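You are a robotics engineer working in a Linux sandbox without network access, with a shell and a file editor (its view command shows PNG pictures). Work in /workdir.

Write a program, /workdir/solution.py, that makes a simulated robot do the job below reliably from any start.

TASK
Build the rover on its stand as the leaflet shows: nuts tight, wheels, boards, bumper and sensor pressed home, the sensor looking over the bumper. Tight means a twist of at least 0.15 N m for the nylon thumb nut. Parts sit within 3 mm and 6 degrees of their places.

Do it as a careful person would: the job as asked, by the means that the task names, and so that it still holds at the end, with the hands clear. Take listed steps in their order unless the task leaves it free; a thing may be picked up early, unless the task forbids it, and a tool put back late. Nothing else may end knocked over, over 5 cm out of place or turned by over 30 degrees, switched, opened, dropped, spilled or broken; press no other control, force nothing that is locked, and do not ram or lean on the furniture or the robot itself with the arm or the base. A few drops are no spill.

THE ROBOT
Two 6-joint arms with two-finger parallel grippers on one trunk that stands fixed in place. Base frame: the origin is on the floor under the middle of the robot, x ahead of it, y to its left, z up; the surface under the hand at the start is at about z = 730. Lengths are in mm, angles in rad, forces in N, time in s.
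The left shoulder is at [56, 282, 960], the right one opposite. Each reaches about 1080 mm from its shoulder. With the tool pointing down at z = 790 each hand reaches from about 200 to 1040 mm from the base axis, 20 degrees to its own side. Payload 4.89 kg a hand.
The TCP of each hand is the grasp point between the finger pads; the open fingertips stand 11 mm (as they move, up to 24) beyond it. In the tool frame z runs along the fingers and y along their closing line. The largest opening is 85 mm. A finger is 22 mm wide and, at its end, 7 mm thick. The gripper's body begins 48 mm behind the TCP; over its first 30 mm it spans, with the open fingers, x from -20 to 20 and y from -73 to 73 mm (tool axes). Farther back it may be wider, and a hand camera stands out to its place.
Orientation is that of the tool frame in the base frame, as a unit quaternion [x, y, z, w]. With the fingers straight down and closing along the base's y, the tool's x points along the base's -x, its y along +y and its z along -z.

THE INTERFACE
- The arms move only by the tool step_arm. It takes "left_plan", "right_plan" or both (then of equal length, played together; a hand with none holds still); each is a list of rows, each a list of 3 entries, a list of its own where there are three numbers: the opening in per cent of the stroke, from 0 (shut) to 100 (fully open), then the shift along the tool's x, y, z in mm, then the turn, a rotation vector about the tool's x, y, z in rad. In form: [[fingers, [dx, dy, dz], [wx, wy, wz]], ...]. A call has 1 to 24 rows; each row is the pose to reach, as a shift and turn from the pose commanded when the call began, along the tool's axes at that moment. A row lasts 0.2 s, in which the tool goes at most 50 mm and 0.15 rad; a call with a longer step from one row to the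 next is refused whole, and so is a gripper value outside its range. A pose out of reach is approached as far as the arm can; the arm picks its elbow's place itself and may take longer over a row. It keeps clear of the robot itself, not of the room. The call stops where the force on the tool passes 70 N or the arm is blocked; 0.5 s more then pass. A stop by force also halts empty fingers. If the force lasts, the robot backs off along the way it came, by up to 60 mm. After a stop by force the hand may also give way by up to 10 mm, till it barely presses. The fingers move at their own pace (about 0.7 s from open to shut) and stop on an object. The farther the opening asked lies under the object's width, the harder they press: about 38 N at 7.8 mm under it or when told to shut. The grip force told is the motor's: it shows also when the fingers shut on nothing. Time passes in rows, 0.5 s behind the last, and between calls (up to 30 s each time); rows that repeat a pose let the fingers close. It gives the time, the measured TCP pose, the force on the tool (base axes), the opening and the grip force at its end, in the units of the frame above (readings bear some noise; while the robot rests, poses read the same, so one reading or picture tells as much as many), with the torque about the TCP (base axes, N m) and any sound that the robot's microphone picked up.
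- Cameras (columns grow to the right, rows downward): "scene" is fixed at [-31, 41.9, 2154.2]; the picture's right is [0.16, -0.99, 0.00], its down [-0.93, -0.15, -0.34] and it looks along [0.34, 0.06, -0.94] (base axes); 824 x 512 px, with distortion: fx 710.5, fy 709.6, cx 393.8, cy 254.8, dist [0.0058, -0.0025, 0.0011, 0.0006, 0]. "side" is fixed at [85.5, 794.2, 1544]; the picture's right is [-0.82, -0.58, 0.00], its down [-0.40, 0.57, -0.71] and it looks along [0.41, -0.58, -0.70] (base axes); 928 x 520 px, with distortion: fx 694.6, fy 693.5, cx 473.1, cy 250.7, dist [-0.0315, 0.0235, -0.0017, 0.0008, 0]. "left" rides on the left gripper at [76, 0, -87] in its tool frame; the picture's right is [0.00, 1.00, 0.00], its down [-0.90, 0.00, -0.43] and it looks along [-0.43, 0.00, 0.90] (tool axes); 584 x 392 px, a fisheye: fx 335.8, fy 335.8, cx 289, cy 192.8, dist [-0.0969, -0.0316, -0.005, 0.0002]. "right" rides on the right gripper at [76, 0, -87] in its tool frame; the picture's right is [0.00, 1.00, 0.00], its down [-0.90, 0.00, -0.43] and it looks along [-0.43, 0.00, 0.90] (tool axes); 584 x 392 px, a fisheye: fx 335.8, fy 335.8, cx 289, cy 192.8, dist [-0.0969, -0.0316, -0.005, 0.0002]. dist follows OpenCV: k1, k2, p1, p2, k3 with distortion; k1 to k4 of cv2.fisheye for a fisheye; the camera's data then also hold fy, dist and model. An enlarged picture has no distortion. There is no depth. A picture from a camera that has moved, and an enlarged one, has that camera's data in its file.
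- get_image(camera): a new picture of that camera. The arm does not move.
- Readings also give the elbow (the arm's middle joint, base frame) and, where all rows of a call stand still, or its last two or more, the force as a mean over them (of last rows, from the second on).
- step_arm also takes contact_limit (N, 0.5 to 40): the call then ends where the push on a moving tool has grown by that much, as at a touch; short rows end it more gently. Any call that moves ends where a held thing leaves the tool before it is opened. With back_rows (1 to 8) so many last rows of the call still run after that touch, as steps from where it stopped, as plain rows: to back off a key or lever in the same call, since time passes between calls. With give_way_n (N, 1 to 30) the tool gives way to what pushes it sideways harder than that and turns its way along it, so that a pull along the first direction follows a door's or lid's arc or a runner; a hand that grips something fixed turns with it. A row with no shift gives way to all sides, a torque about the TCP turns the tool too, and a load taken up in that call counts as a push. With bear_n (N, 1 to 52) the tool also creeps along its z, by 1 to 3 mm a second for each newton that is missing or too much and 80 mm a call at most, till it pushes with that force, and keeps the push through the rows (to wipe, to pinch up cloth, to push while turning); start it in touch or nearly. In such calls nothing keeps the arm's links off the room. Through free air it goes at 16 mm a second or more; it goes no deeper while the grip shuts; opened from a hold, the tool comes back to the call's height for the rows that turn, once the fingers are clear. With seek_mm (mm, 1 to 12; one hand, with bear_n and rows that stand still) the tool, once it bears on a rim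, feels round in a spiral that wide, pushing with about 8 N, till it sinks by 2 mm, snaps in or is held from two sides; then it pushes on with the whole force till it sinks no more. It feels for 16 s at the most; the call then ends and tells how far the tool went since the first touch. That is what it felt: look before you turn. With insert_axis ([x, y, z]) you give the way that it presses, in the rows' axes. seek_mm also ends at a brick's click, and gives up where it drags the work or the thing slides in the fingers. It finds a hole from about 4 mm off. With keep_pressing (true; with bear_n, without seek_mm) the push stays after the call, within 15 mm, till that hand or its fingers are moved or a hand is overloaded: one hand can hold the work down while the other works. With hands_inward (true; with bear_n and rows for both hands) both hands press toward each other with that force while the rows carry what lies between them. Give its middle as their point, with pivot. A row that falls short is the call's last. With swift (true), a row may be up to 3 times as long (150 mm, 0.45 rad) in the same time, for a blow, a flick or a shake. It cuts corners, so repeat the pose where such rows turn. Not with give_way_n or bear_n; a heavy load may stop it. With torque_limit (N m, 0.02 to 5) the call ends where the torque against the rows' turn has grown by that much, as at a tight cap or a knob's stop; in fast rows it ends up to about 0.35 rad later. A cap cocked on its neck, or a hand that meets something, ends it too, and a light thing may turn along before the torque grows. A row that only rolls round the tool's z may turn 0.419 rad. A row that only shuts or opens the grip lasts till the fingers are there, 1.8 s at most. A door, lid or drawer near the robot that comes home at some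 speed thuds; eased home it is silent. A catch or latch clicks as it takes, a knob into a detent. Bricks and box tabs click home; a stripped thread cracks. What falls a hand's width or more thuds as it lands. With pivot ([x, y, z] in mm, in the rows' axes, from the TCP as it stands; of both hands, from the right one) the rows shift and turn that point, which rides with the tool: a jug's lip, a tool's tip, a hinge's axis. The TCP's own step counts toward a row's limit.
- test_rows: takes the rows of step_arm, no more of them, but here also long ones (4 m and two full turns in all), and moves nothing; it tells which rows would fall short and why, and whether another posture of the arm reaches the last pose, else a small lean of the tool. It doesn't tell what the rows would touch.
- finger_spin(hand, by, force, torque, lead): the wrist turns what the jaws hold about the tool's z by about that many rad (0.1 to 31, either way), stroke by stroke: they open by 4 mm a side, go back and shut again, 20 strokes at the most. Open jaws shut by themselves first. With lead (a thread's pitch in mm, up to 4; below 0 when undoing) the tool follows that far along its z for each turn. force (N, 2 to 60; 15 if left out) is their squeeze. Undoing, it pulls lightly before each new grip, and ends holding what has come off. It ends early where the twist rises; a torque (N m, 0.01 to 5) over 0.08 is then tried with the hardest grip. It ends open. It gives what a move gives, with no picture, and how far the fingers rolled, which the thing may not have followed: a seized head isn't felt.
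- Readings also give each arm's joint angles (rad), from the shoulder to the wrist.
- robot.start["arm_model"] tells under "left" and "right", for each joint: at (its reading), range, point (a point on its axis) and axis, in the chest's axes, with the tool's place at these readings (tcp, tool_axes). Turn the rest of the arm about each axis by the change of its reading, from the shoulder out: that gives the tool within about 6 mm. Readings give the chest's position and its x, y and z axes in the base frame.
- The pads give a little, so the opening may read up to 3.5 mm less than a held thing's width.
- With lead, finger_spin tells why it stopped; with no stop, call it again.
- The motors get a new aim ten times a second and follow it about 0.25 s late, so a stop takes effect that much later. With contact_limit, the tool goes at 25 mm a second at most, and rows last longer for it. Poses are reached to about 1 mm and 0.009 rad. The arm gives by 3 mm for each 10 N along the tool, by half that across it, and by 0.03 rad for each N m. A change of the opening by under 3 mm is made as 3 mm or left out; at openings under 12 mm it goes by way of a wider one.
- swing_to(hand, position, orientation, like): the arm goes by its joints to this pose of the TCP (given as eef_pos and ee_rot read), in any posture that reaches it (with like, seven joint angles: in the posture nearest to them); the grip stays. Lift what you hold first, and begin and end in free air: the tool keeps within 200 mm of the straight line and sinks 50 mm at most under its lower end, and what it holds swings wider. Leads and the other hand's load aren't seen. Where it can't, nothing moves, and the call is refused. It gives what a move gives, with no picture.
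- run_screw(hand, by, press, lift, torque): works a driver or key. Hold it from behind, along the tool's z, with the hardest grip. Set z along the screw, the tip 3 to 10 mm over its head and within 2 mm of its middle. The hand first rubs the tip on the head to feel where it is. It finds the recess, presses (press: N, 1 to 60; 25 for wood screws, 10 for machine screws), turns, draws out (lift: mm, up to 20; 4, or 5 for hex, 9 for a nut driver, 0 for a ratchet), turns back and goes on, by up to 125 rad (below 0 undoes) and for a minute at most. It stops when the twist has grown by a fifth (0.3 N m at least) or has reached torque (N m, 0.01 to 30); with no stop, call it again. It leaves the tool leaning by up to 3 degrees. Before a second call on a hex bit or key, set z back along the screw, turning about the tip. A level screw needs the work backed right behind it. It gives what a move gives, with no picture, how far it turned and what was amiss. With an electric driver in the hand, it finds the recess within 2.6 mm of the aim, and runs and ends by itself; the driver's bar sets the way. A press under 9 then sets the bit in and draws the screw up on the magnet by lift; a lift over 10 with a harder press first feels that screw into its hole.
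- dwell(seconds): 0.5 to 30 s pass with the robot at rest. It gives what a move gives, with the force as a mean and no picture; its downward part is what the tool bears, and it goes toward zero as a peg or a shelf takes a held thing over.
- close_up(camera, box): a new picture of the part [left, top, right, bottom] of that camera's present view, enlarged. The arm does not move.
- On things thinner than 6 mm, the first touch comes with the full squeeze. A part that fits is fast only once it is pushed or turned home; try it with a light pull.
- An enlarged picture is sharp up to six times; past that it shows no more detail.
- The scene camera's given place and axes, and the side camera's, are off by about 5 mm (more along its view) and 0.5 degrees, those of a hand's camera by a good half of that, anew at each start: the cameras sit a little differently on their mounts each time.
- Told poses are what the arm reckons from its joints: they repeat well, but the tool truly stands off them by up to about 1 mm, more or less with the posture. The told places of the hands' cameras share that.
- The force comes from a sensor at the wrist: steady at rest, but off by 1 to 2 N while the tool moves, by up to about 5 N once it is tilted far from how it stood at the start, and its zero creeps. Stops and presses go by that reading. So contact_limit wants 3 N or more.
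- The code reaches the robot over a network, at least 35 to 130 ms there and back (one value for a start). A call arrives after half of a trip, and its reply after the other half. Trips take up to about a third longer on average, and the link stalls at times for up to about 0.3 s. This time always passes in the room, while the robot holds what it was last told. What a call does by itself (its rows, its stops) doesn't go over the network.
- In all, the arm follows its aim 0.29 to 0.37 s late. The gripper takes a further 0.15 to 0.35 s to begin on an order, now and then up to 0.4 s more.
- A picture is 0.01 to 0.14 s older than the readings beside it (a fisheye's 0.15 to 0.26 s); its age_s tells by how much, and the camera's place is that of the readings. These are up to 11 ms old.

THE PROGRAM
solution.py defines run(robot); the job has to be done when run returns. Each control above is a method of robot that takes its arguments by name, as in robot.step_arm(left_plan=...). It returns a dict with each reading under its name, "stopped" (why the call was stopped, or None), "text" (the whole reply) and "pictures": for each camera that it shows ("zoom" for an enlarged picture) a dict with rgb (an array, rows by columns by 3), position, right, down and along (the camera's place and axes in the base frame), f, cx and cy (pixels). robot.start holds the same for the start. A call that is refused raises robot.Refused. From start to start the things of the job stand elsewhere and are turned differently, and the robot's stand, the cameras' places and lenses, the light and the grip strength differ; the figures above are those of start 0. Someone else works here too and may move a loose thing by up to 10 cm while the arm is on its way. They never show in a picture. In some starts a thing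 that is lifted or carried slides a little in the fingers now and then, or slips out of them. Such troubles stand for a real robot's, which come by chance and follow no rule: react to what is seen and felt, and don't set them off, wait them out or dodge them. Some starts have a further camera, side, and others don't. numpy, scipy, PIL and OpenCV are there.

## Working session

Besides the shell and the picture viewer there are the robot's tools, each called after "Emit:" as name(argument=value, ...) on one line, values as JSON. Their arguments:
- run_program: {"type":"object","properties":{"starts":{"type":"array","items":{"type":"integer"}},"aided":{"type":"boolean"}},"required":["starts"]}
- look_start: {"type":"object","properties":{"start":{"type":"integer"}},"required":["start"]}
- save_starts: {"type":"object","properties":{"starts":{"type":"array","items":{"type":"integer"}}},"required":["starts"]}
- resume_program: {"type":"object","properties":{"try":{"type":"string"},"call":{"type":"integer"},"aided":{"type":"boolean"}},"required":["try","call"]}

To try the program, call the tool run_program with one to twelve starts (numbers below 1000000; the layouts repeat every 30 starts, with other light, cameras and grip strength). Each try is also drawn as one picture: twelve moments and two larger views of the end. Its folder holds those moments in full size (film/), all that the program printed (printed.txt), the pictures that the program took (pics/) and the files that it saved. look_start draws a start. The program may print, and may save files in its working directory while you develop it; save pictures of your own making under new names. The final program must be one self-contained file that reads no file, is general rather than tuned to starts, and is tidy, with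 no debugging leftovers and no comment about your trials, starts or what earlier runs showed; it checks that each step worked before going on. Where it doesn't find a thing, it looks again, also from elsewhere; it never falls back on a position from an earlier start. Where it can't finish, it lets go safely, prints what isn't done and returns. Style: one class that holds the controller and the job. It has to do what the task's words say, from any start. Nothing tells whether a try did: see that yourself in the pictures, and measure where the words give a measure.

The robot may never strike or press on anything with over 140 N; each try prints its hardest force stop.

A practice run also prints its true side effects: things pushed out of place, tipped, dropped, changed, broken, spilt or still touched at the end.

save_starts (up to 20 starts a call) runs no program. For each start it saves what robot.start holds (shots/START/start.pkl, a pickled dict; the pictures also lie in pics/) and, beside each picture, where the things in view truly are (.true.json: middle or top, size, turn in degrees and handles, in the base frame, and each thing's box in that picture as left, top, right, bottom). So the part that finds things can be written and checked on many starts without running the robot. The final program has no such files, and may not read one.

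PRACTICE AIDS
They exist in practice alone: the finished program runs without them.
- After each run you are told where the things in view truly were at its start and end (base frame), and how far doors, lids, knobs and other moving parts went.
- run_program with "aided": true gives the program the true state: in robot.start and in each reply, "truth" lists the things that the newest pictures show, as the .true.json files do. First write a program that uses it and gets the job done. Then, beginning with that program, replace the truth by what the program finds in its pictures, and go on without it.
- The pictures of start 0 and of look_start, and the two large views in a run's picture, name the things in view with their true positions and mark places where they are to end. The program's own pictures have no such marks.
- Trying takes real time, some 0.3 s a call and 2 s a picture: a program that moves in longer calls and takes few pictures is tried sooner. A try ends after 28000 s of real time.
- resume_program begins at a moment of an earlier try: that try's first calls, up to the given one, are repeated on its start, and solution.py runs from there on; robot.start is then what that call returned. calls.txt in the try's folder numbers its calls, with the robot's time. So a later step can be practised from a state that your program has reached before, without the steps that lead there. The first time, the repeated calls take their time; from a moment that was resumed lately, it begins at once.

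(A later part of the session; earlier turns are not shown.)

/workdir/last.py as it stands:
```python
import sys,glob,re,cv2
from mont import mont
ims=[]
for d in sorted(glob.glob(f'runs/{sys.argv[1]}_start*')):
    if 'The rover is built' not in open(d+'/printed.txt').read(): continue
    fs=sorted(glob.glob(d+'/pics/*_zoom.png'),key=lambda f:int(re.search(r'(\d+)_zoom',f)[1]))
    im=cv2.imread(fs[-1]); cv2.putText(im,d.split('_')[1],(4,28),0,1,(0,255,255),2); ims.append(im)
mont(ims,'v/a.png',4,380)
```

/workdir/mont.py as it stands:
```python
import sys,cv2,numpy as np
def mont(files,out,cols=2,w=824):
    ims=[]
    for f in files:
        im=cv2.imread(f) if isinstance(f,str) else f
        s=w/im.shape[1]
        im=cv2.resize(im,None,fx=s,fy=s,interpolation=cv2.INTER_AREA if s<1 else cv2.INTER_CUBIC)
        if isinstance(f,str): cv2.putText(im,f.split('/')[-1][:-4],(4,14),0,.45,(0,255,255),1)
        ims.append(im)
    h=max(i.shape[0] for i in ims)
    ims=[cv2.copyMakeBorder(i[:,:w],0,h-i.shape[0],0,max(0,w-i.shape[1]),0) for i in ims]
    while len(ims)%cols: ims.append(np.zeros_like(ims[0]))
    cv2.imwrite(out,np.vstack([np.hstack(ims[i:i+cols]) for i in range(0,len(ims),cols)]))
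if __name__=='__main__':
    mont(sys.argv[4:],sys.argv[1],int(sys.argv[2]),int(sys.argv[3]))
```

Emit:
run_program(starts=[86,90,91,92,93,94,95,96,97,98,99])

```text
start 86: the program ran to its end; ended at 1901 s after 845 calls; force stops 0; side effects: none; picture: runs/043_start86/film.png
truly, at the start (base frame, mm): battery pack middle [451.0, -156.0, 751.0], turned 86.0 degrees; gear motor middle [456.0, 419.0, 741.0], turned 8.0 degrees; gear motor middle [490.0, 279.0, 757.0], turned -7.0 degrees; gear motor middle [687.0, 373.0, 757.0], turned 118.0 degrees; gear motor middle [752.0, 257.0, 746.0], turned 80.0 degrees; top deck middle [608.0, 190.0, 749.0], turned -92.0 degrees; head servo middle [451.0, 86.0, 758.0], turned -27.0 degrees; rover wheel middle [473.0, -240.0, 751.0], turned -90.0 degrees; rover wheel middle [439.0, -319.0, 751.0], turned 91.0 degrees; rover wheel middle [592.0, -207.0, 751.0], turned -55.0 degrees; rover wheel middle [565.0, -332.0, 751.0], turned -90.0 degrees; nylon thumb nut middle [421.0, 335.0, 748.0], turned -170.0 degrees; nylon thumb nut middle [525.0, 102.0, 748.0], turned 42.0 degrees; drive controller middle [640.0, -300.0, 748.0], turned -47.0 degrees; motor driver board middle [728.0, -352.0, 746.0], turned 44.0 degrees; remote receiver middle [695.0, -227.0, 750.0], turned 1.0 degrees
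truly, at the end (base frame, mm): battery pack middle [591.0, -14.0, 784.0], turned 88.0 degrees; gear motor middle [551.0, 40.0, 785.0], turned -2.0 degrees; gear motor middle [637.0, 37.0, 785.0], turned 178.0 degrees; gear motor middle [633.0, -69.0, 785.0], turned 178.0 degrees; gear motor middle [547.0, -65.0, 785.0], turned -2.0 degrees; top deck middle [592.0, -14.0, 805.0], turned -93.0 degrees; head servo middle [552.0, -12.0, 817.0], turned -93.0 degrees; rover wheel middle [531.0, 58.0, 785.0], turned 178.0 degrees; rover wheel middle [658.0, 52.0, 785.0], turned -2.0 degrees; rover wheel middle [525.0, -81.0, 785.0], turned -2.0 degrees; rover wheel middle [653.0, -86.0, 785.0], turned -2.0 degrees; nylon thumb nut middle [519.0, -11.0, 807.0], turned 136.0 degrees; nylon thumb nut middle [663.0, -17.0, 807.0], turned 83.0 degrees; drive controller middle [596.0, -14.0, 806.0], turned -93.0 degrees; motor driver board middle [638.0, 14.0, 811.0], turned -93.0 degrees; remote receiver middle [637.0, -47.0, 809.0], turned -93.0 degrees
The rover is built.

start 90: the program ran to its end; ended at 1838 s after 851 calls; force stops 0; side effects: none; picture: runs/043_start90/film.png
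truly, at the start (base frame, mm): battery pack middle [489.0, -57.0, 751.0], turned -86.0 degrees; gear motor middle [435.0, 454.0, 757.0], turned -87.0 degrees; gear motor middle [634.0, 395.0, 757.0], turned 94.0 degrees; gear motor middle [512.0, 404.0, 757.0], turned 136.0 degrees; gear motor middle [650.0, 520.0, 741.0], turned -171.0 degrees; top deck middle [608.0, 290.0, 749.0], turned -92.0 degrees; head servo middle [621.0, 197.0, 758.0], turned 40.0 degrees; rover wheel middle [449.0, -120.0, 751.0], turned 2.0 degrees; rover wheel middle [473.0, -232.0, 751.0], turned -90.0 degrees; rover wheel middle [565.0, -140.0, 751.0], turned -90.0 degrees; rover wheel middle [552.0, -214.0, 751.0], turned -84.0 degrees; nylon thumb nut middle [732.0, 428.0, 737.0], turned 147.0 degrees; nylon thumb nut middle [384.0, 81.0, 739.0], turned 109.0 degrees; drive controller middle [682.0, -236.0, 748.0], turned -20.0 degrees; motor driver board middle [685.0, -31.0, 752.0], turned 26.0 degrees; remote receiver middle [702.0, -137.0, 750.0], turned -1.0 degrees
truly, at the end (base frame, mm): battery pack middle [588.0, 88.0, 784.0], turned 87.0 degrees; gear motor middle [542.0, 38.0, 785.0], turned -3.0 degrees; gear motor middle [549.0, 143.0, 785.0], turned -4.0 degrees; gear motor middle [628.0, 33.0, 785.0], turned 176.0 degrees; gear motor middle [635.0, 138.0, 785.0], turned 177.0 degrees; top deck middle [588.0, 89.0, 805.0], turned -94.0 degrees; head servo middle [549.0, 91.0, 817.0], turned -94.0 degrees; rover wheel middle [529.0, 161.0, 785.0], turned 176.0 degrees; rover wheel middle [657.0, 153.0, 785.0], turned 177.0 degrees; rover wheel middle [520.0, 23.0, 785.0], turned -3.0 degrees; rover wheel middle [648.0, 15.0, 785.0], turned -4.0 degrees; nylon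 thumb nut middle [660.0, 83.0, 807.0], turned -137.0 degrees; nylon thumb nut middle [516.0, 93.0, 807.0], turned 83.0 degrees; drive controller middle [592.0, 88.0, 806.0], turned -93.0 degrees; motor driver board middle [635.0, 116.0, 811.0], turned -93.0 degrees; remote receiver middle [633.0, 55.0, 809.0], turned -94.0 degrees
The rover is built.

start 91: the program ran to its end; ended at 2236 s after 973 calls; force stops 0; side effects: none; picture: runs/043_start91/film.png
truly, at the start (base frame, mm): battery pack middle [609.0, -205.0, 751.0], turned -106.0 degrees; gear motor middle [508.0, 305.0, 757.0], turned 60.0 degrees; gear motor middle [637.0, 326.0, 757.0], turned 153.0 degrees; gear motor middle [510.0, 175.0, 757.0], turned 73.0 degrees; gear motor middle [429.0, 292.0, 754.0], turned 171.0 degrees; top deck middle [659.0, 140.0, 749.0], turned -92.0 degrees; head servo middle [519.0, 95.0, 758.0], turned 53.0 degrees; rover wheel middle [730.0, -223.0, 751.0], turned -5.0 degrees; rover wheel middle [523.0, -382.0, 751.0], turned -90.0 degrees; rover wheel middle [482.0, -207.0, 751.0], turned 81.0 degrees; rover wheel middle [632.0, -366.0, 751.0], turned 106.0 degrees; nylon thumb nut middle [455.0, 168.0, 748.0], turned -124.0 degrees; nylon thumb nut middle [628.0, 46.0, 748.0], turned -175.0 degrees; drive controller middle [803.0, -388.0, 737.0], turned -169.0 degrees; motor driver board middle [710.0, -404.0, 752.0], turned -98.0 degrees; remote receiver middle [603.0, -294.0, 750.0], turned 25.0 degrees
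truly, at the end (base frame, mm): battery pack middle [642.0, -65.0, 784.0], turned -92.0 degrees; gear motor middle [683.0, -120.0, 785.0], turned 178.0 degrees; gear motor middle [601.0, -11.0, 785.0], turned -3.0 degrees; gear motor middle [686.0, -15.0, 785.0], turned 178.0 degrees; gear motor middle [597.0, -116.0, 785.0], turned -2.0 degrees; top deck middle [642.0, -66.0, 805.0], turned -93.0 degrees; head servo middle [603.0, -63.0, 817.0], turned -93.0 degrees; rover wheel middle [581.0, 6.0, 785.0], turned 177.0 degrees; rover wheel middle [575.0, -132.0, 785.0], turned -2.0 degrees; rover wheel middle [703.0, -137.0, 785.0], turned -2.0 degrees; rover wheel middle [708.0, 1.0, 785.0], turned 2.0 degrees; nylon thumb nut middle [570.0, -63.0, 807.0], turned 49.0 degrees; nylon thumb nut middle [714.0, -69.0, 807.0], turned -169.0 degrees; drive controller middle [646.0, -66.0, 806.0], turned -93.0 degrees; motor driver board middle [689.0, -38.0, 811.0], turned -93.0 degrees; remote receiver middle [688.0, -99.0, 809.0], turned -93.0 degrees
Trouble: the battery isn't where it was
Trouble: the battery has been moved
The rover is built.

start 92: the program ran to its end; ended at 2161 s after 974 calls; force stops 0; side effects: none; picture: runs/043_start92/film.png
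truly, at the start (base frame, mm): battery pack middle [572.0, -204.0, 751.0], turned 26.0 degrees; gear motor middle [635.0, 366.0, 752.0], turned -121.0 degrees; gear motor middle [509.0, 238.0, 757.0], turned 110.0 degrees; gear motor middle [447.0, 293.0, 757.0], turned -95.0 degrees; gear motor middle [595.0, 275.0, 757.0], turned 0.0 degrees; top deck middle [658.0, 140.0, 749.0], turned -92.0 degrees; head servo middle [422.0, -54.0, 736.0], turned 116.0 degrees; rover wheel middle [471.0, -310.0, 751.0], turned 139.0 degrees; rover wheel middle [521.0, -404.0, 751.0], turned 162.0 degrees; rover wheel middle [660.0, -270.0, 751.0], turned 43.0 degrees; rover wheel middle [616.0, -382.0, 751.0], turned -90.0 degrees; nylon thumb nut middle [572.0, 369.0, 737.0], turned 124.0 degrees; nylon thumb nut middle [476.0, 63.0, 748.0], turned 131.0 degrees; drive controller middle [706.0, -385.0, 748.0], turned -90.0 degrees; motor driver board middle [644.0, -184.0, 752.0], turned -113.0 degrees; remote receiver middle [759.0, -353.0, 750.0], turned 34.0 degrees
truly, at the end (base frame, mm): battery pack middle [641.0, -65.0, 784.0], turned -92.0 degrees; gear motor middle [596.0, -116.0, 785.0], turned -2.0 degrees; gear motor middle [599.0, -11.0, 785.0], turned -2.0 degrees; gear motor middle [686.0, -14.0, 785.0], turned 178.0 degrees; gear motor middle [682.0, -119.0, 785.0], turned 178.0 degrees; top deck middle [641.0, -65.0, 805.0], turned -92.0 degrees; head servo middle [601.0, -63.0, 817.0], turned -92.0 degrees; rover wheel middle [579.0, 6.0, 785.0], turned -2.0 degrees; rover wheel middle [574.0, -132.0, 785.0], turned 178.0 degrees; rover wheel middle [702.0, -136.0, 785.0], turned 178.0 degrees; rover wheel middle [707.0, 2.0, 785.0], turned -2.0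 degrees; nylon thumb nut middle [713.0, -67.0, 807.0], turned 58.0 degrees; nylon thumb nut middle [569.0, -62.0, 807.0], turned -86.0 degrees; drive controller middle [645.0, -65.0, 806.0], turned -92.0 degrees; motor driver board middle [687.0, -36.0, 811.0], turned -92.0 degrees; remote receiver middle [687.0, -97.0, 809.0], turned -92.0 degrees
Trouble: the motor slipped out of the fingers
The rover is built.

start 93: the program ran to its end; ended at 1904 s after 845 calls; force stops 0; side effects: none; picture: runs/043_start93/film.png
truly, at the start (base frame, mm): battery pack middle [528.0, -155.0, 751.0], turned -86.0 degrees; gear motor middle [515.0, 399.0, 754.0], turned 46.0 degrees; gear motor middle [582.0, 293.0, 757.0], turned -92.0 degrees; gear motor middle [469.0, 235.0, 757.0], turned 122.0 degrees; gear motor middle [640.0, 399.0, 754.0], turned -132.0 degrees; top deck middle [658.0, 190.0, 749.0], turned -92.0 degrees; head servo middle [701.0, 90.0, 758.0], turned 105.0 degrees; rover wheel middle [511.0, -227.0, 751.0], turned 145.0 degrees; rover wheel middle [524.0, -332.0, 751.0], turned -90.0 degrees; rover wheel middle [615.0, -240.0, 751.0], turned -90.0 degrees; rover wheel middle [616.0, -332.0, 751.0], turned -90.0 degrees; nylon thumb nut middle [578.0, 394.0, 739.0], turned 32.0 degrees; nylon thumb nut middle [448.0, 66.0, 748.0], turned 153.0 degrees; drive controller middle [695.0, -275.0, 748.0], turned -116.0 degrees; motor driver board middle [646.0, -163.0, 752.0], turned -122.0 degrees; remote receiver middle [734.0, -175.0, 750.0], turned 26.0 degrees
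truly, at the end (base frame, mm): battery pack middle [642.0, -15.0, 784.0], turned -90.0 degrees; gear motor middle [685.0, -68.0, 785.0], turned -180.0 degrees; gear motor middle [599.0, -68.0, 785.0], turned 1.0 degrees; gear motor middle [599.0, 37.0, 785.0], turned 0.0 degrees; gear motor middle [684.0, 38.0, 785.0], turned -179.0 degrees; top deck middle [642.0, -15.0, 805.0], turned -89.0 degrees; head servo middle [602.0, -16.0, 817.0], turned -89.0 degrees; rover wheel middle [578.0, 53.0, 785.0], turned 0.0 degrees; rover wheel middle [706.0, -84.0, 785.0], turned 0.0 degrees; rover wheel middle [578.0, -85.0, 785.0], turned 1.0 degrees; rover wheel middle [705.0, 55.0, 785.0], turned -179.0 degrees; nylon thumb nut middle [714.0, -14.0, 807.0], turned 34.0 degrees; nylon thumb nut middle [570.0, -16.0, 807.0], turned -50.0 degrees; drive controller middle [646.0, -15.0, 806.0], turned -89.0 degrees; motor driver board middle [687.0, 15.0, 811.0], turned -89.0 degrees; remote receiver middle [689.0, -46.0, 809.0], turned -90.0 degrees
The rover is built.

start 94: the program ran to its end; ended at 1943 s after 884 calls; force stops 0; side effects: none; picture: runs/043_start94/film.png
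truly, at the start (base frame, mm): battery pack middle [523.0, -49.0, 751.0], turned 94.0 degrees; gear motor middle [486.0, 324.0, 756.0], turned 180.0 degrees; gear motor middle [812.0, 386.0, 757.0], turned 53.0 degrees; gear motor middle [536.0, 422.0, 757.0], turned -124.0 degrees; gear motor middle [664.0, 450.0, 754.0], turned -42.0 degrees; top deck middle [708.0, 240.0, 749.0], turned -92.0 degrees; head servo middle [537.0, 157.0, 758.0], turned -5.0 degrees; rover wheel middle [528.0, -146.0, 751.0], turned -10.0 degrees; rover wheel middle [567.0, -243.0, 751.0], turned -150.0 degrees; rover wheel middle [653.0, -149.0, 751.0], turned -37.0 degrees; rover wheel middle [665.0, -282.0, 751.0], turned -90.0 degrees; nylon thumb nut middle [495.0, 260.0, 748.0], turned -5.0 degrees; nylon thumb nut middle [677.0, 126.0, 748.0], turned 1.0 degrees; drive controller middle [742.0, -232.0, 748.0], turned -162.0 degrees; motor driver board middle [844.0, -279.0, 742.0], turned 169.0 degrees; remote receiver middle [736.0, -133.0, 750.0], turned 130.0 degrees
truly, at the end (base frame, mm): battery pack middle [693.0, 35.0, 784.0], turned 90.0 degrees; gear motor middle [736.0, -18.0, 785.0], turned 179.0 degrees; gear motor middle [649.0, -17.0, 785.0], turned 0.0 degrees; gear motor middle [736.0, 88.0, 785.0], turned 180.0 degrees; gear motor middle [650.0, 88.0, 785.0], turned -1.0 degrees; top deck middle [693.0, 35.0, 805.0], turned -90.0 degrees; head servo middle [653.0, 36.0, 817.0], turned -90.0 degrees; rover wheel middle [629.0, 105.0, 785.0], turned 179.0 degrees; rover wheel middle [757.0, -34.0, 785.0], turned -1.0 degrees; rover wheel middle [757.0, 104.0, 785.0], turned 180.0 degrees; rover wheel middle [628.0, -34.0, 785.0], turned 180.0 degrees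; nylon thumb nut middle [621.0, 36.0, 807.0], turned 163.0 degrees; nylon thumb nut middle [765.0, 35.0, 807.0], turned -39.0 degrees; drive controller middle [697.0, 35.0, 806.0], turned -90.0 degrees; motor driver board middle [739.0, 65.0, 811.0], turned -90.0 degrees; remote receiver middle [740.0, 4.0, 809.0], turned -90.0 degrees
Trouble: the battery slipped out of the fingers
Trouble: the receiver slipped out of the fingers
The rover is built.

start 95: the program ran to its end; ended at 1902 s after 851 calls; force stops 0; side effects: none; picture: runs/043_start95/film.png
truly, at the start (base frame, mm): battery pack middle [600.0, -88.0, 751.0], turned 54.0 degrees; gear motor middle [577.0, 467.0, 746.0], turned -171.0 degrees; gear motor middle [806.0, 421.0, 757.0], turned -124.0 degrees; gear motor middle [703.0, 375.0, 757.0], turned -173.0 degrees; gear motor middle [479.0, 400.0, 753.0], turned 109.0 degrees; top deck middle [709.0, 240.0, 749.0], turned -92.0 degrees; head servo middle [645.0, 151.0, 758.0], turned -97.0 degrees; rover wheel middle [574.0, -190.0, 751.0], turned -90.0 degrees; rover wheel middle [544.0, -280.0, 751.0], turned -169.0 degrees; rover wheel middle [692.0, -136.0, 751.0], turned 92.0 degrees; rover wheel middle [666.0, -282.0, 751.0], turned -90.0 degrees; nylon thumb nut middle [475.0, 326.0, 737.0], turned 166.0 degrees; nylon thumb nut middle [518.0, 231.0, 748.0], turned -81.0 degrees; drive controller middle [742.0, -302.0, 748.0], turned -163.0 degrees; motor driver board middle [788.0, -219.0, 752.0], turned -44.0 degrees; remote receiver middle [782.0, -162.0, 750.0], turned 48.0 degrees
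truly, at the end (base frame, mm): battery pack middle [690.0, 38.0, 784.0], turned -93.0 degrees; gear motor middle [730.0, -18.0, 785.0], turned 176.0 degrees; gear motor middle [644.0, -13.0, 785.0], turned -3.0 degrees; gear motor middle [736.0, 87.0, 785.0], turned 177.0 degrees; gear motor middle [650.0, 92.0, 785.0], turned -3.0 degrees; top deck middle [690.0, 37.0, 805.0], turned -94.0 degrees; head servo middle [651.0, 39.0, 817.0], turned -94.0 degrees; rover wheel middle [630.0, 110.0, 785.0], turned 177.0 degrees; rover wheel middle [758.0, 103.0, 785.0], turned -3.0 degrees; rover wheel middle [750.0, -36.0, 785.0], turned 176.0 degrees; rover wheel middle [622.0, -28.0, 785.0], turned -3.0 degrees; nylon thumb nut middle [762.0, 33.0, 807.0], turned 66.0 degrees; nylon thumb nut middle [618.0, 42.0, 807.0], turned -135.0 degrees; drive controller middle [694.0, 37.0, 806.0], turned -94.0 degrees; motor driver board middle [737.0, 64.0, 811.0], turned -94.0 degrees; remote receiver middle [735.0, 3.0, 809.0], turned -94.0 degrees
The rover is built.

start 96: the program ran to its end; ended at 2143 s after 1012 calls; force stops 0; side effects: none; picture: runs/043_start96/film.png
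truly, at the start (base frame, mm): battery pack middle [505.0, -102.0, 751.0], turned 127.0 degrees; gear motor middle [455.0, 435.0, 757.0], turned 106.0 degrees; gear motor middle [447.0, 236.0, 757.0], turned -139.0 degrees; gear motor middle [725.0, 322.0, 757.0], turned -1.0 degrees; gear motor middle [536.0, 403.0, 757.0], turned -146.0 degrees; top deck middle [658.0, 240.0, 749.0], turned -92.0 degrees; head servo middle [444.0, -17.0, 758.0], turned -4.0 degrees; rover wheel middle [475.0, -199.0, 751.0], turned -35.0 degrees; rover wheel middle [523.0, -282.0, 751.0], turned -90.0 degrees; rover wheel middle [633.0, -172.0, 751.0], turned -179.0 degrees; rover wheel middle [655.0, -293.0, 751.0], turned -124.0 degrees; nylon thumb nut middle [755.0, 454.0, 737.0], turned -105.0 degrees; nylon thumb nut middle [551.0, 147.0, 748.0], turned 77.0 degrees; drive controller middle [804.0, -267.0, 737.0], turned -70.0 degrees; motor driver board middle [737.0, -131.0, 752.0], turned 113.0 degrees; remote receiver middle [643.0, -228.0, 750.0], turned -85.0 degrees
truly, at the end (base frame, mm): battery pack middle [642.0, 36.0, 784.0], turned 88.0 degrees; gear motor middle [683.0, -18.0, 785.0], turned 178.0 degrees; gear motor middle [600.0, 89.0, 785.0], turned -2.0 degrees; gear motor middle [686.0, 87.0, 785.0], turned 179.0 degrees; gear motor middle [597.0, -16.0, 785.0], turned -2.0 degrees; top deck middle [642.0, 35.0, 805.0], turned -92.0 degrees; head servo middle [602.0, 37.0, 817.0], turned -92.0 degrees; rover wheel middle [580.0, 107.0, 785.0], turned 178.0 degrees; rover wheel middle [708.0, 103.0, 785.0], turned 179.0 degrees; rover wheel middle [704.0, -35.0, 785.0], turned -2.0 degrees; rover wheel middle [576.0, -32.0, 785.0], turned -1.0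 degrees; nylon thumb nut middle [570.0, 38.0, 807.0], turned 130.0 degrees; nylon thumb nut middle [714.0, 34.0, 807.0], turned -44.0 degrees; drive controller middle [646.0, 35.0, 806.0], turned -92.0 degrees; motor driver board middle [688.0, 64.0, 811.0], turned -91.0 degrees; remote receiver middle [688.0, 3.0, 809.0], turned -92.0 degrees
Trouble: the nut has been moved
Trouble: the nut has been moved
Trouble: the nut has been moved
Trouble: the nut has been moved
The rover is built.

start 97: the program ran to its end; ended at 2040 s after 911 calls; force stops 0; side effects: none; picture: runs/043_start97/film.png
truly, at the start (base frame, mm): battery pack middle [489.0, -50.0, 751.0], turned 119.0 degrees; gear motor middle [691.0, 437.0, 757.0], turned 30.0 degrees; gear motor middle [508.0, 394.0, 757.0], turned -92.0 degrees; gear motor middle [416.0, 443.0, 757.0], turned 105.0 degrees; gear motor middle [586.0, 498.0, 755.0], turned 80.0 degrees; top deck middle [609.0, 290.0, 749.0], turned -92.0 degrees; head servo middle [396.0, 202.0, 758.0], turned 63.0 degrees; rover wheel middle [752.0, -175.0, 740.0], turned 151.0 degrees; rover wheel middle [487.0, -214.0, 751.0], turned -37.0 degrees; rover wheel middle [566.0, -140.0, 751.0], turned -90.0 degrees; rover wheel middle [566.0, -232.0, 751.0], turned -90.0 degrees; nylon thumb nut middle [384.0, 371.0, 739.0], turned 29.0 degrees; nylon thumb nut middle [381.0, 62.0, 741.0], turned 103.0 degrees; drive controller middle [656.0, -235.0, 748.0], turned -90.0 degrees; motor driver board middle [569.0, -30.0, 752.0], turned 156.0 degrees; remote receiver middle [656.0, -22.0, 750.0], turned 85.0 degrees
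truly, at the end (base frame, mm): battery pack middle [589.0, 85.0, 784.0], turned -92.0 degrees; gear motor middle [544.0, 34.0, 785.0], turned -2.0 degrees; gear motor middle [635.0, 136.0, 785.0], turned 178.0 degrees; gear motor middle [630.0, 31.0, 785.0], turned 177.0 degrees; gear motor middle [548.0, 140.0, 785.0], turned -2.0 degrees; top deck middle [589.0, 86.0, 805.0], turned -92.0 degrees; head servo middle [549.0, 88.0, 817.0], turned -92.0 degrees; rover wheel middle [522.0, 19.0, 785.0], turned -2.0 degrees; rover wheel middle [650.0, 13.0, 785.0], turned 178.0 degrees; rover wheel middle [528.0, 157.0, 785.0], turned 178.0 degrees; rover wheel middle [656.0, 152.0, 785.0], turned 178.0 degrees; nylon thumb nut middle [661.0, 82.0, 807.0], turned 60.0 degrees; nylon thumb nut middle [517.0, 88.0, 807.0], turned -38.0 degrees; drive controller middle [593.0, 85.0, 806.0], turned -93.0 degrees; motor driver board middle [635.0, 114.0, 811.0], turned -92.0 degrees; remote receiver middle [635.0, 53.0, 809.0], turned -92.0 degrees
Trouble: the receiver slipped out of the fingers
Trouble: the deck slipped out of the fingers
The rover is built.

start 98: the program ran to its end; ended at 2101 s after 977 calls; force stops 0; side effects: none; picture: runs/043_start98/film.png
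truly, at the start (base frame, mm): battery pack middle [500.0, -123.0, 751.0], turned 96.0 degrees; gear motor middle [730.0, 346.0, 754.0], turned -112.0 degrees; gear motor middle [402.0, 225.0, 757.0], turned -104.0 degrees; gear motor middle [399.0, 330.0, 757.0], turned -70.0 degrees; gear motor middle [520.0, 420.0, 746.0], turned 108.0 degrees; top deck middle [608.0, 190.0, 749.0], turned -92.0 degrees; head servo middle [529.0, 97.0, 758.0], turned 90.0 degrees; rover wheel middle [451.0, -207.0, 751.0], turned -6.0 degrees; rover wheel middle [473.0, -352.0, 751.0], turned 22.0 degrees; rover wheel middle [667.0, -270.0, 751.0], turned 120.0 degrees; rover wheel middle [581.0, -311.0, 751.0], turned 163.0 degrees; nylon thumb nut middle [511.0, 352.0, 748.0], turned 35.0 degrees; nylon thumb nut middle [382.0, 5.0, 741.0], turned -41.0 degrees; drive controller middle [753.0, -314.0, 737.0], turned 44.0 degrees; motor driver board middle [592.0, -166.0, 752.0], turned -111.0 degrees; remote receiver middle [521.0, -198.0, 750.0], turned -159.0 degrees
truly, at the end (base frame, mm): battery pack middle [592.0, -16.0, 784.0], turned 89.0 degrees; gear motor middle [550.0, 38.0, 785.0], turned -1.0 degrees; gear motor middle [636.0, 36.0, 785.0], turned 179.0 degrees; gear motor middle [549.0, -68.0, 785.0], turned -1.0 degrees; gear motor middle [635.0, -69.0, 785.0], turned 179.0 degrees; top deck middle [592.0, -16.0, 805.0], turned -91.0 degrees; head servo middle [552.0, -15.0, 817.0], turned -91.0 degrees; rover wheel middle [655.0, -86.0, 785.0], turned 179.0 degrees; rover wheel middle [657.0, 53.0, 785.0], turned 179.0 degrees; rover wheel middle [527.0, -84.0, 785.0], turned 179.0 degrees; rover wheel middle [529.0, 54.0, 785.0], turned -1.0 degrees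; nylon thumb nut middle [664.0, -16.0, 807.0], turned -112.0 degrees; nylon thumb nut middle [520.0, -14.0, 807.0], turned -130.0 degrees; drive controller middle [596.0, -16.0, 806.0], turned -91.0 degrees; motor driver board middle [638.0, 13.0, 811.0], turned -92.0 degrees; remote receiver middle [639.0, -48.0, 809.0], turned -91.0 degrees
Trouble: the wheel isn't where it was
Trouble: the wheel has been moved
Trouble: the arm doesn't reach the nut
Trouble: the arm doesn't reach the nut
The rover is built.

start 99: the program ran to its end; ended at 2179 s after 936 calls; force stops 0; side effects: none; picture: runs/043_start99/film.png
truly, at the start (base frame, mm): battery pack middle [443.0, -107.0, 751.0], turned -80.0 degrees; gear motor middle [677.0, 426.0, 756.0], turned -3.0 degrees; gear motor middle [588.0, 415.0, 757.0], turned 53.0 degrees; gear motor middle [358.0, 358.0, 757.0], turned 53.0 degrees; gear motor middle [489.0, 465.0, 741.0], turned -14.0 degrees; top deck middle [551.0, 255.0, 749.0], turned 90.0 degrees; head servo middle [344.0, 34.0, 758.0], turned -137.0 degrees; rover wheel middle [376.0, -186.0, 751.0], turned 110.0 degrees; rover wheel middle [435.0, -287.0, 751.0], turned 141.0 degrees; rover wheel middle [538.0, -84.0, 751.0], turned -79.0 degrees; rover wheel middle [664.0, -303.0, 751.0], turned 89.0 degrees; nylon thumb nut middle [698.0, 316.0, 737.0], turned 10.0 degrees; nylon thumb nut middle [395.0, 204.0, 748.0], turned -25.0 degrees; drive controller middle [570.0, -302.0, 748.0], turned 80.0 degrees; motor driver board middle [628.0, -155.0, 752.0], turned -5.0 degrees; remote receiver middle [628.0, -74.0, 750.0], turned -67.0 degrees
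truly, at the end (base frame, mm): battery pack middle [541.0, 40.0, 784.0], turned -92.0 degrees; gear motor middle [586.0, 91.0, 785.0], turned 178.0 degrees; gear motor middle [496.0, -11.0, 785.0], turned -2.0 degrees; gear motor middle [582.0, -14.0, 785.0], turned 178.0 degrees; gear motor middle [500.0, 94.0, 785.0], turned -2.0 degrees; top deck middle [542.0, 40.0, 805.0], turned -92.0 degrees; head servo middle [502.0, 42.0, 817.0], turned -92.0 degrees; rover wheel middle [480.0, 111.0, 785.0], turned -2.0 degrees; rover wheel middle [607.0, 107.0, 785.0], turned -2.0 degrees; rover wheel middle [603.0, -32.0, 785.0], turned -2.0 degrees; rover wheel middle [475.0, -27.0, 785.0], turned 178.0 degrees; nylon thumb nut middle [613.0, 37.0, 807.0], turned 158.0 degrees; nylon thumb nut middle [469.0, 42.0, 807.0], turned 89.0 degrees; drive controller middle [546.0, 40.0, 806.0], turned -93.0 degrees; motor driver board middle [588.0, 69.0, 811.0], turned -92.0 degrees; remote receiver middle [587.0, 7.0, 809.0], turned -92.0 degrees
Trouble: the motor isn't where it was
Trouble: the motor has been moved
Trouble: the nut slipped out of the fingers
The rover is built.
```

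```bash
cd /workdir && cmp solution.py runs/043_start99/solution.py && echo same && python3 last.py 043 && python3 - <<'E'
import cv2,glob
from mont import mont
ims=[]
for d in sorted(glob.glob('runs/043_start9*')):
    fs=sorted(glob.glob(d+'/film/*'))
    im=cv2.imread(d+'/film.png')[600:,:640].copy(); cv2.putText(im,d.split('_')[1],(4,28),0,1,(0,255,255),2); ims.append(im)
mont(ims,'v/b.png',4,380)
E
ls runs/043_start91/film
```

```text
same
00_0s.png
01_69s.png
02_108s.png
03_252s.png
04_384s.png
05_529s.png
06_743s.png
07_1031s.png
08_1337s.png
09_1646s.png
10_1922s.png
11_2236s.png
```

View /workdir/v/a.png

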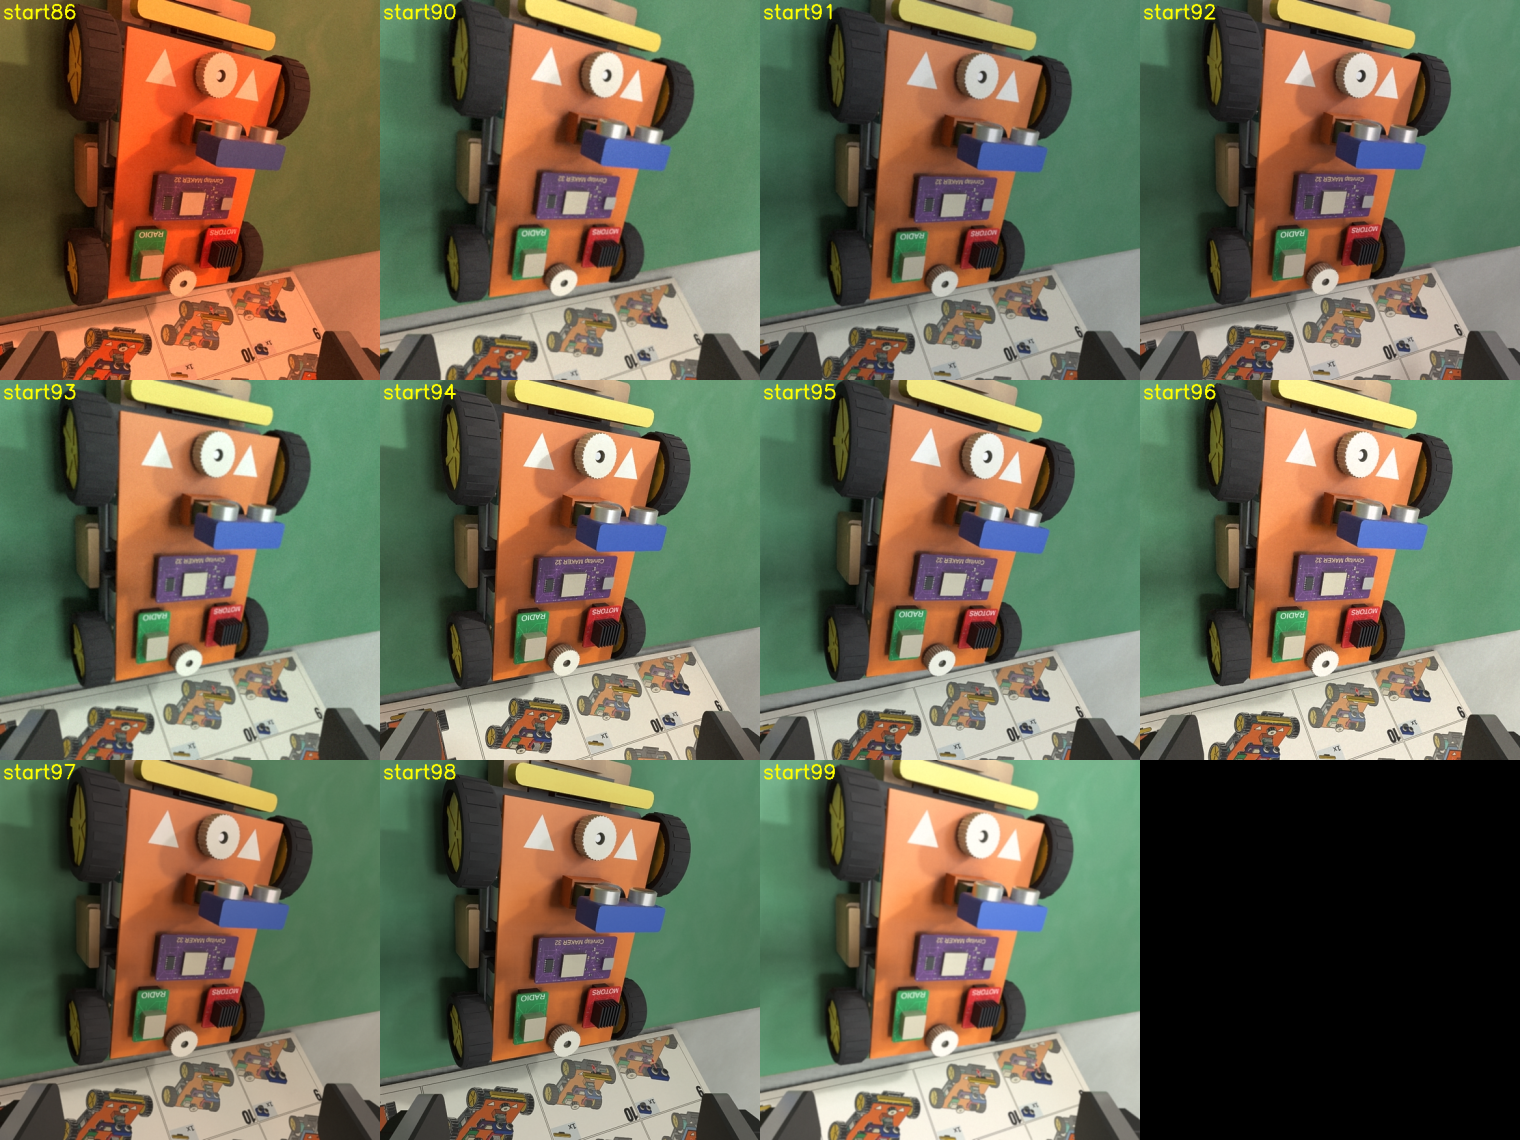

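View /workdir/v/b.png

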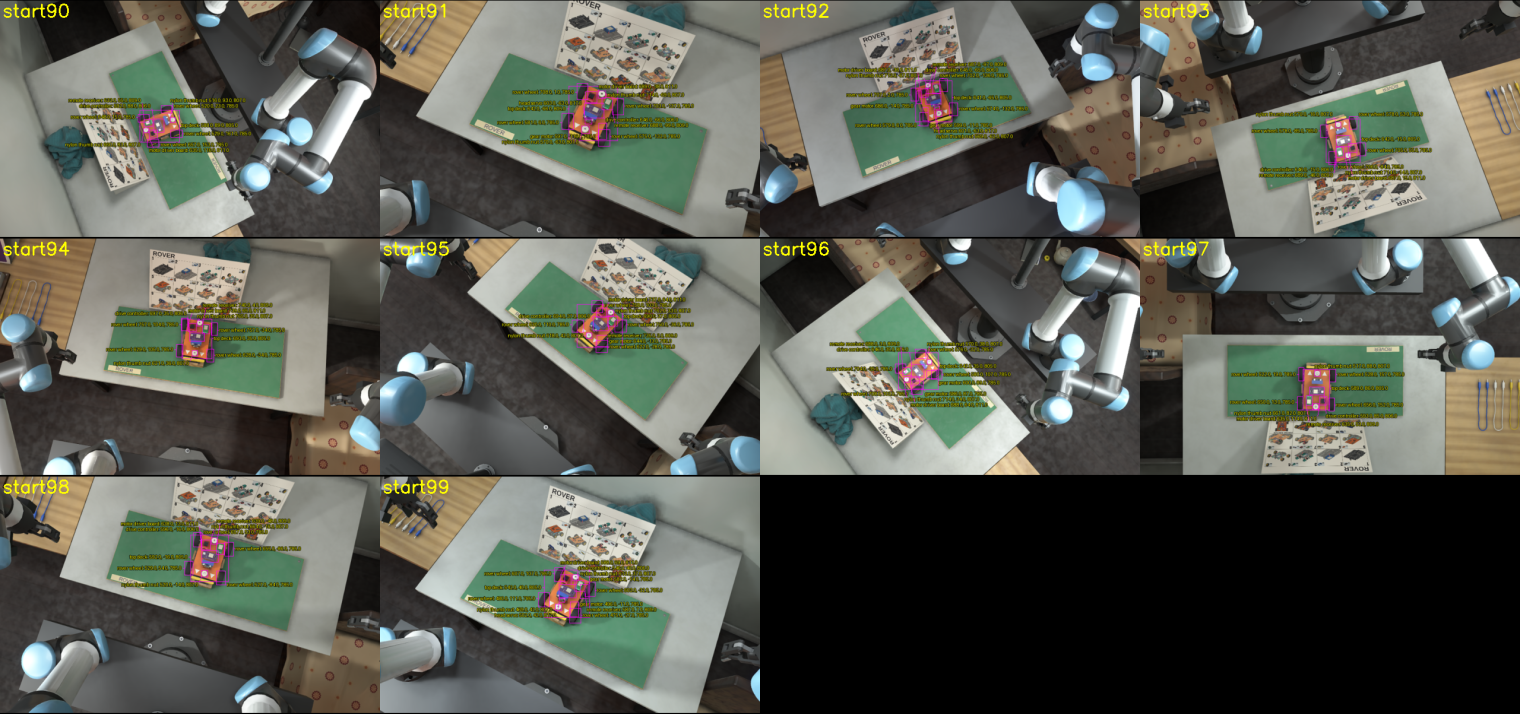

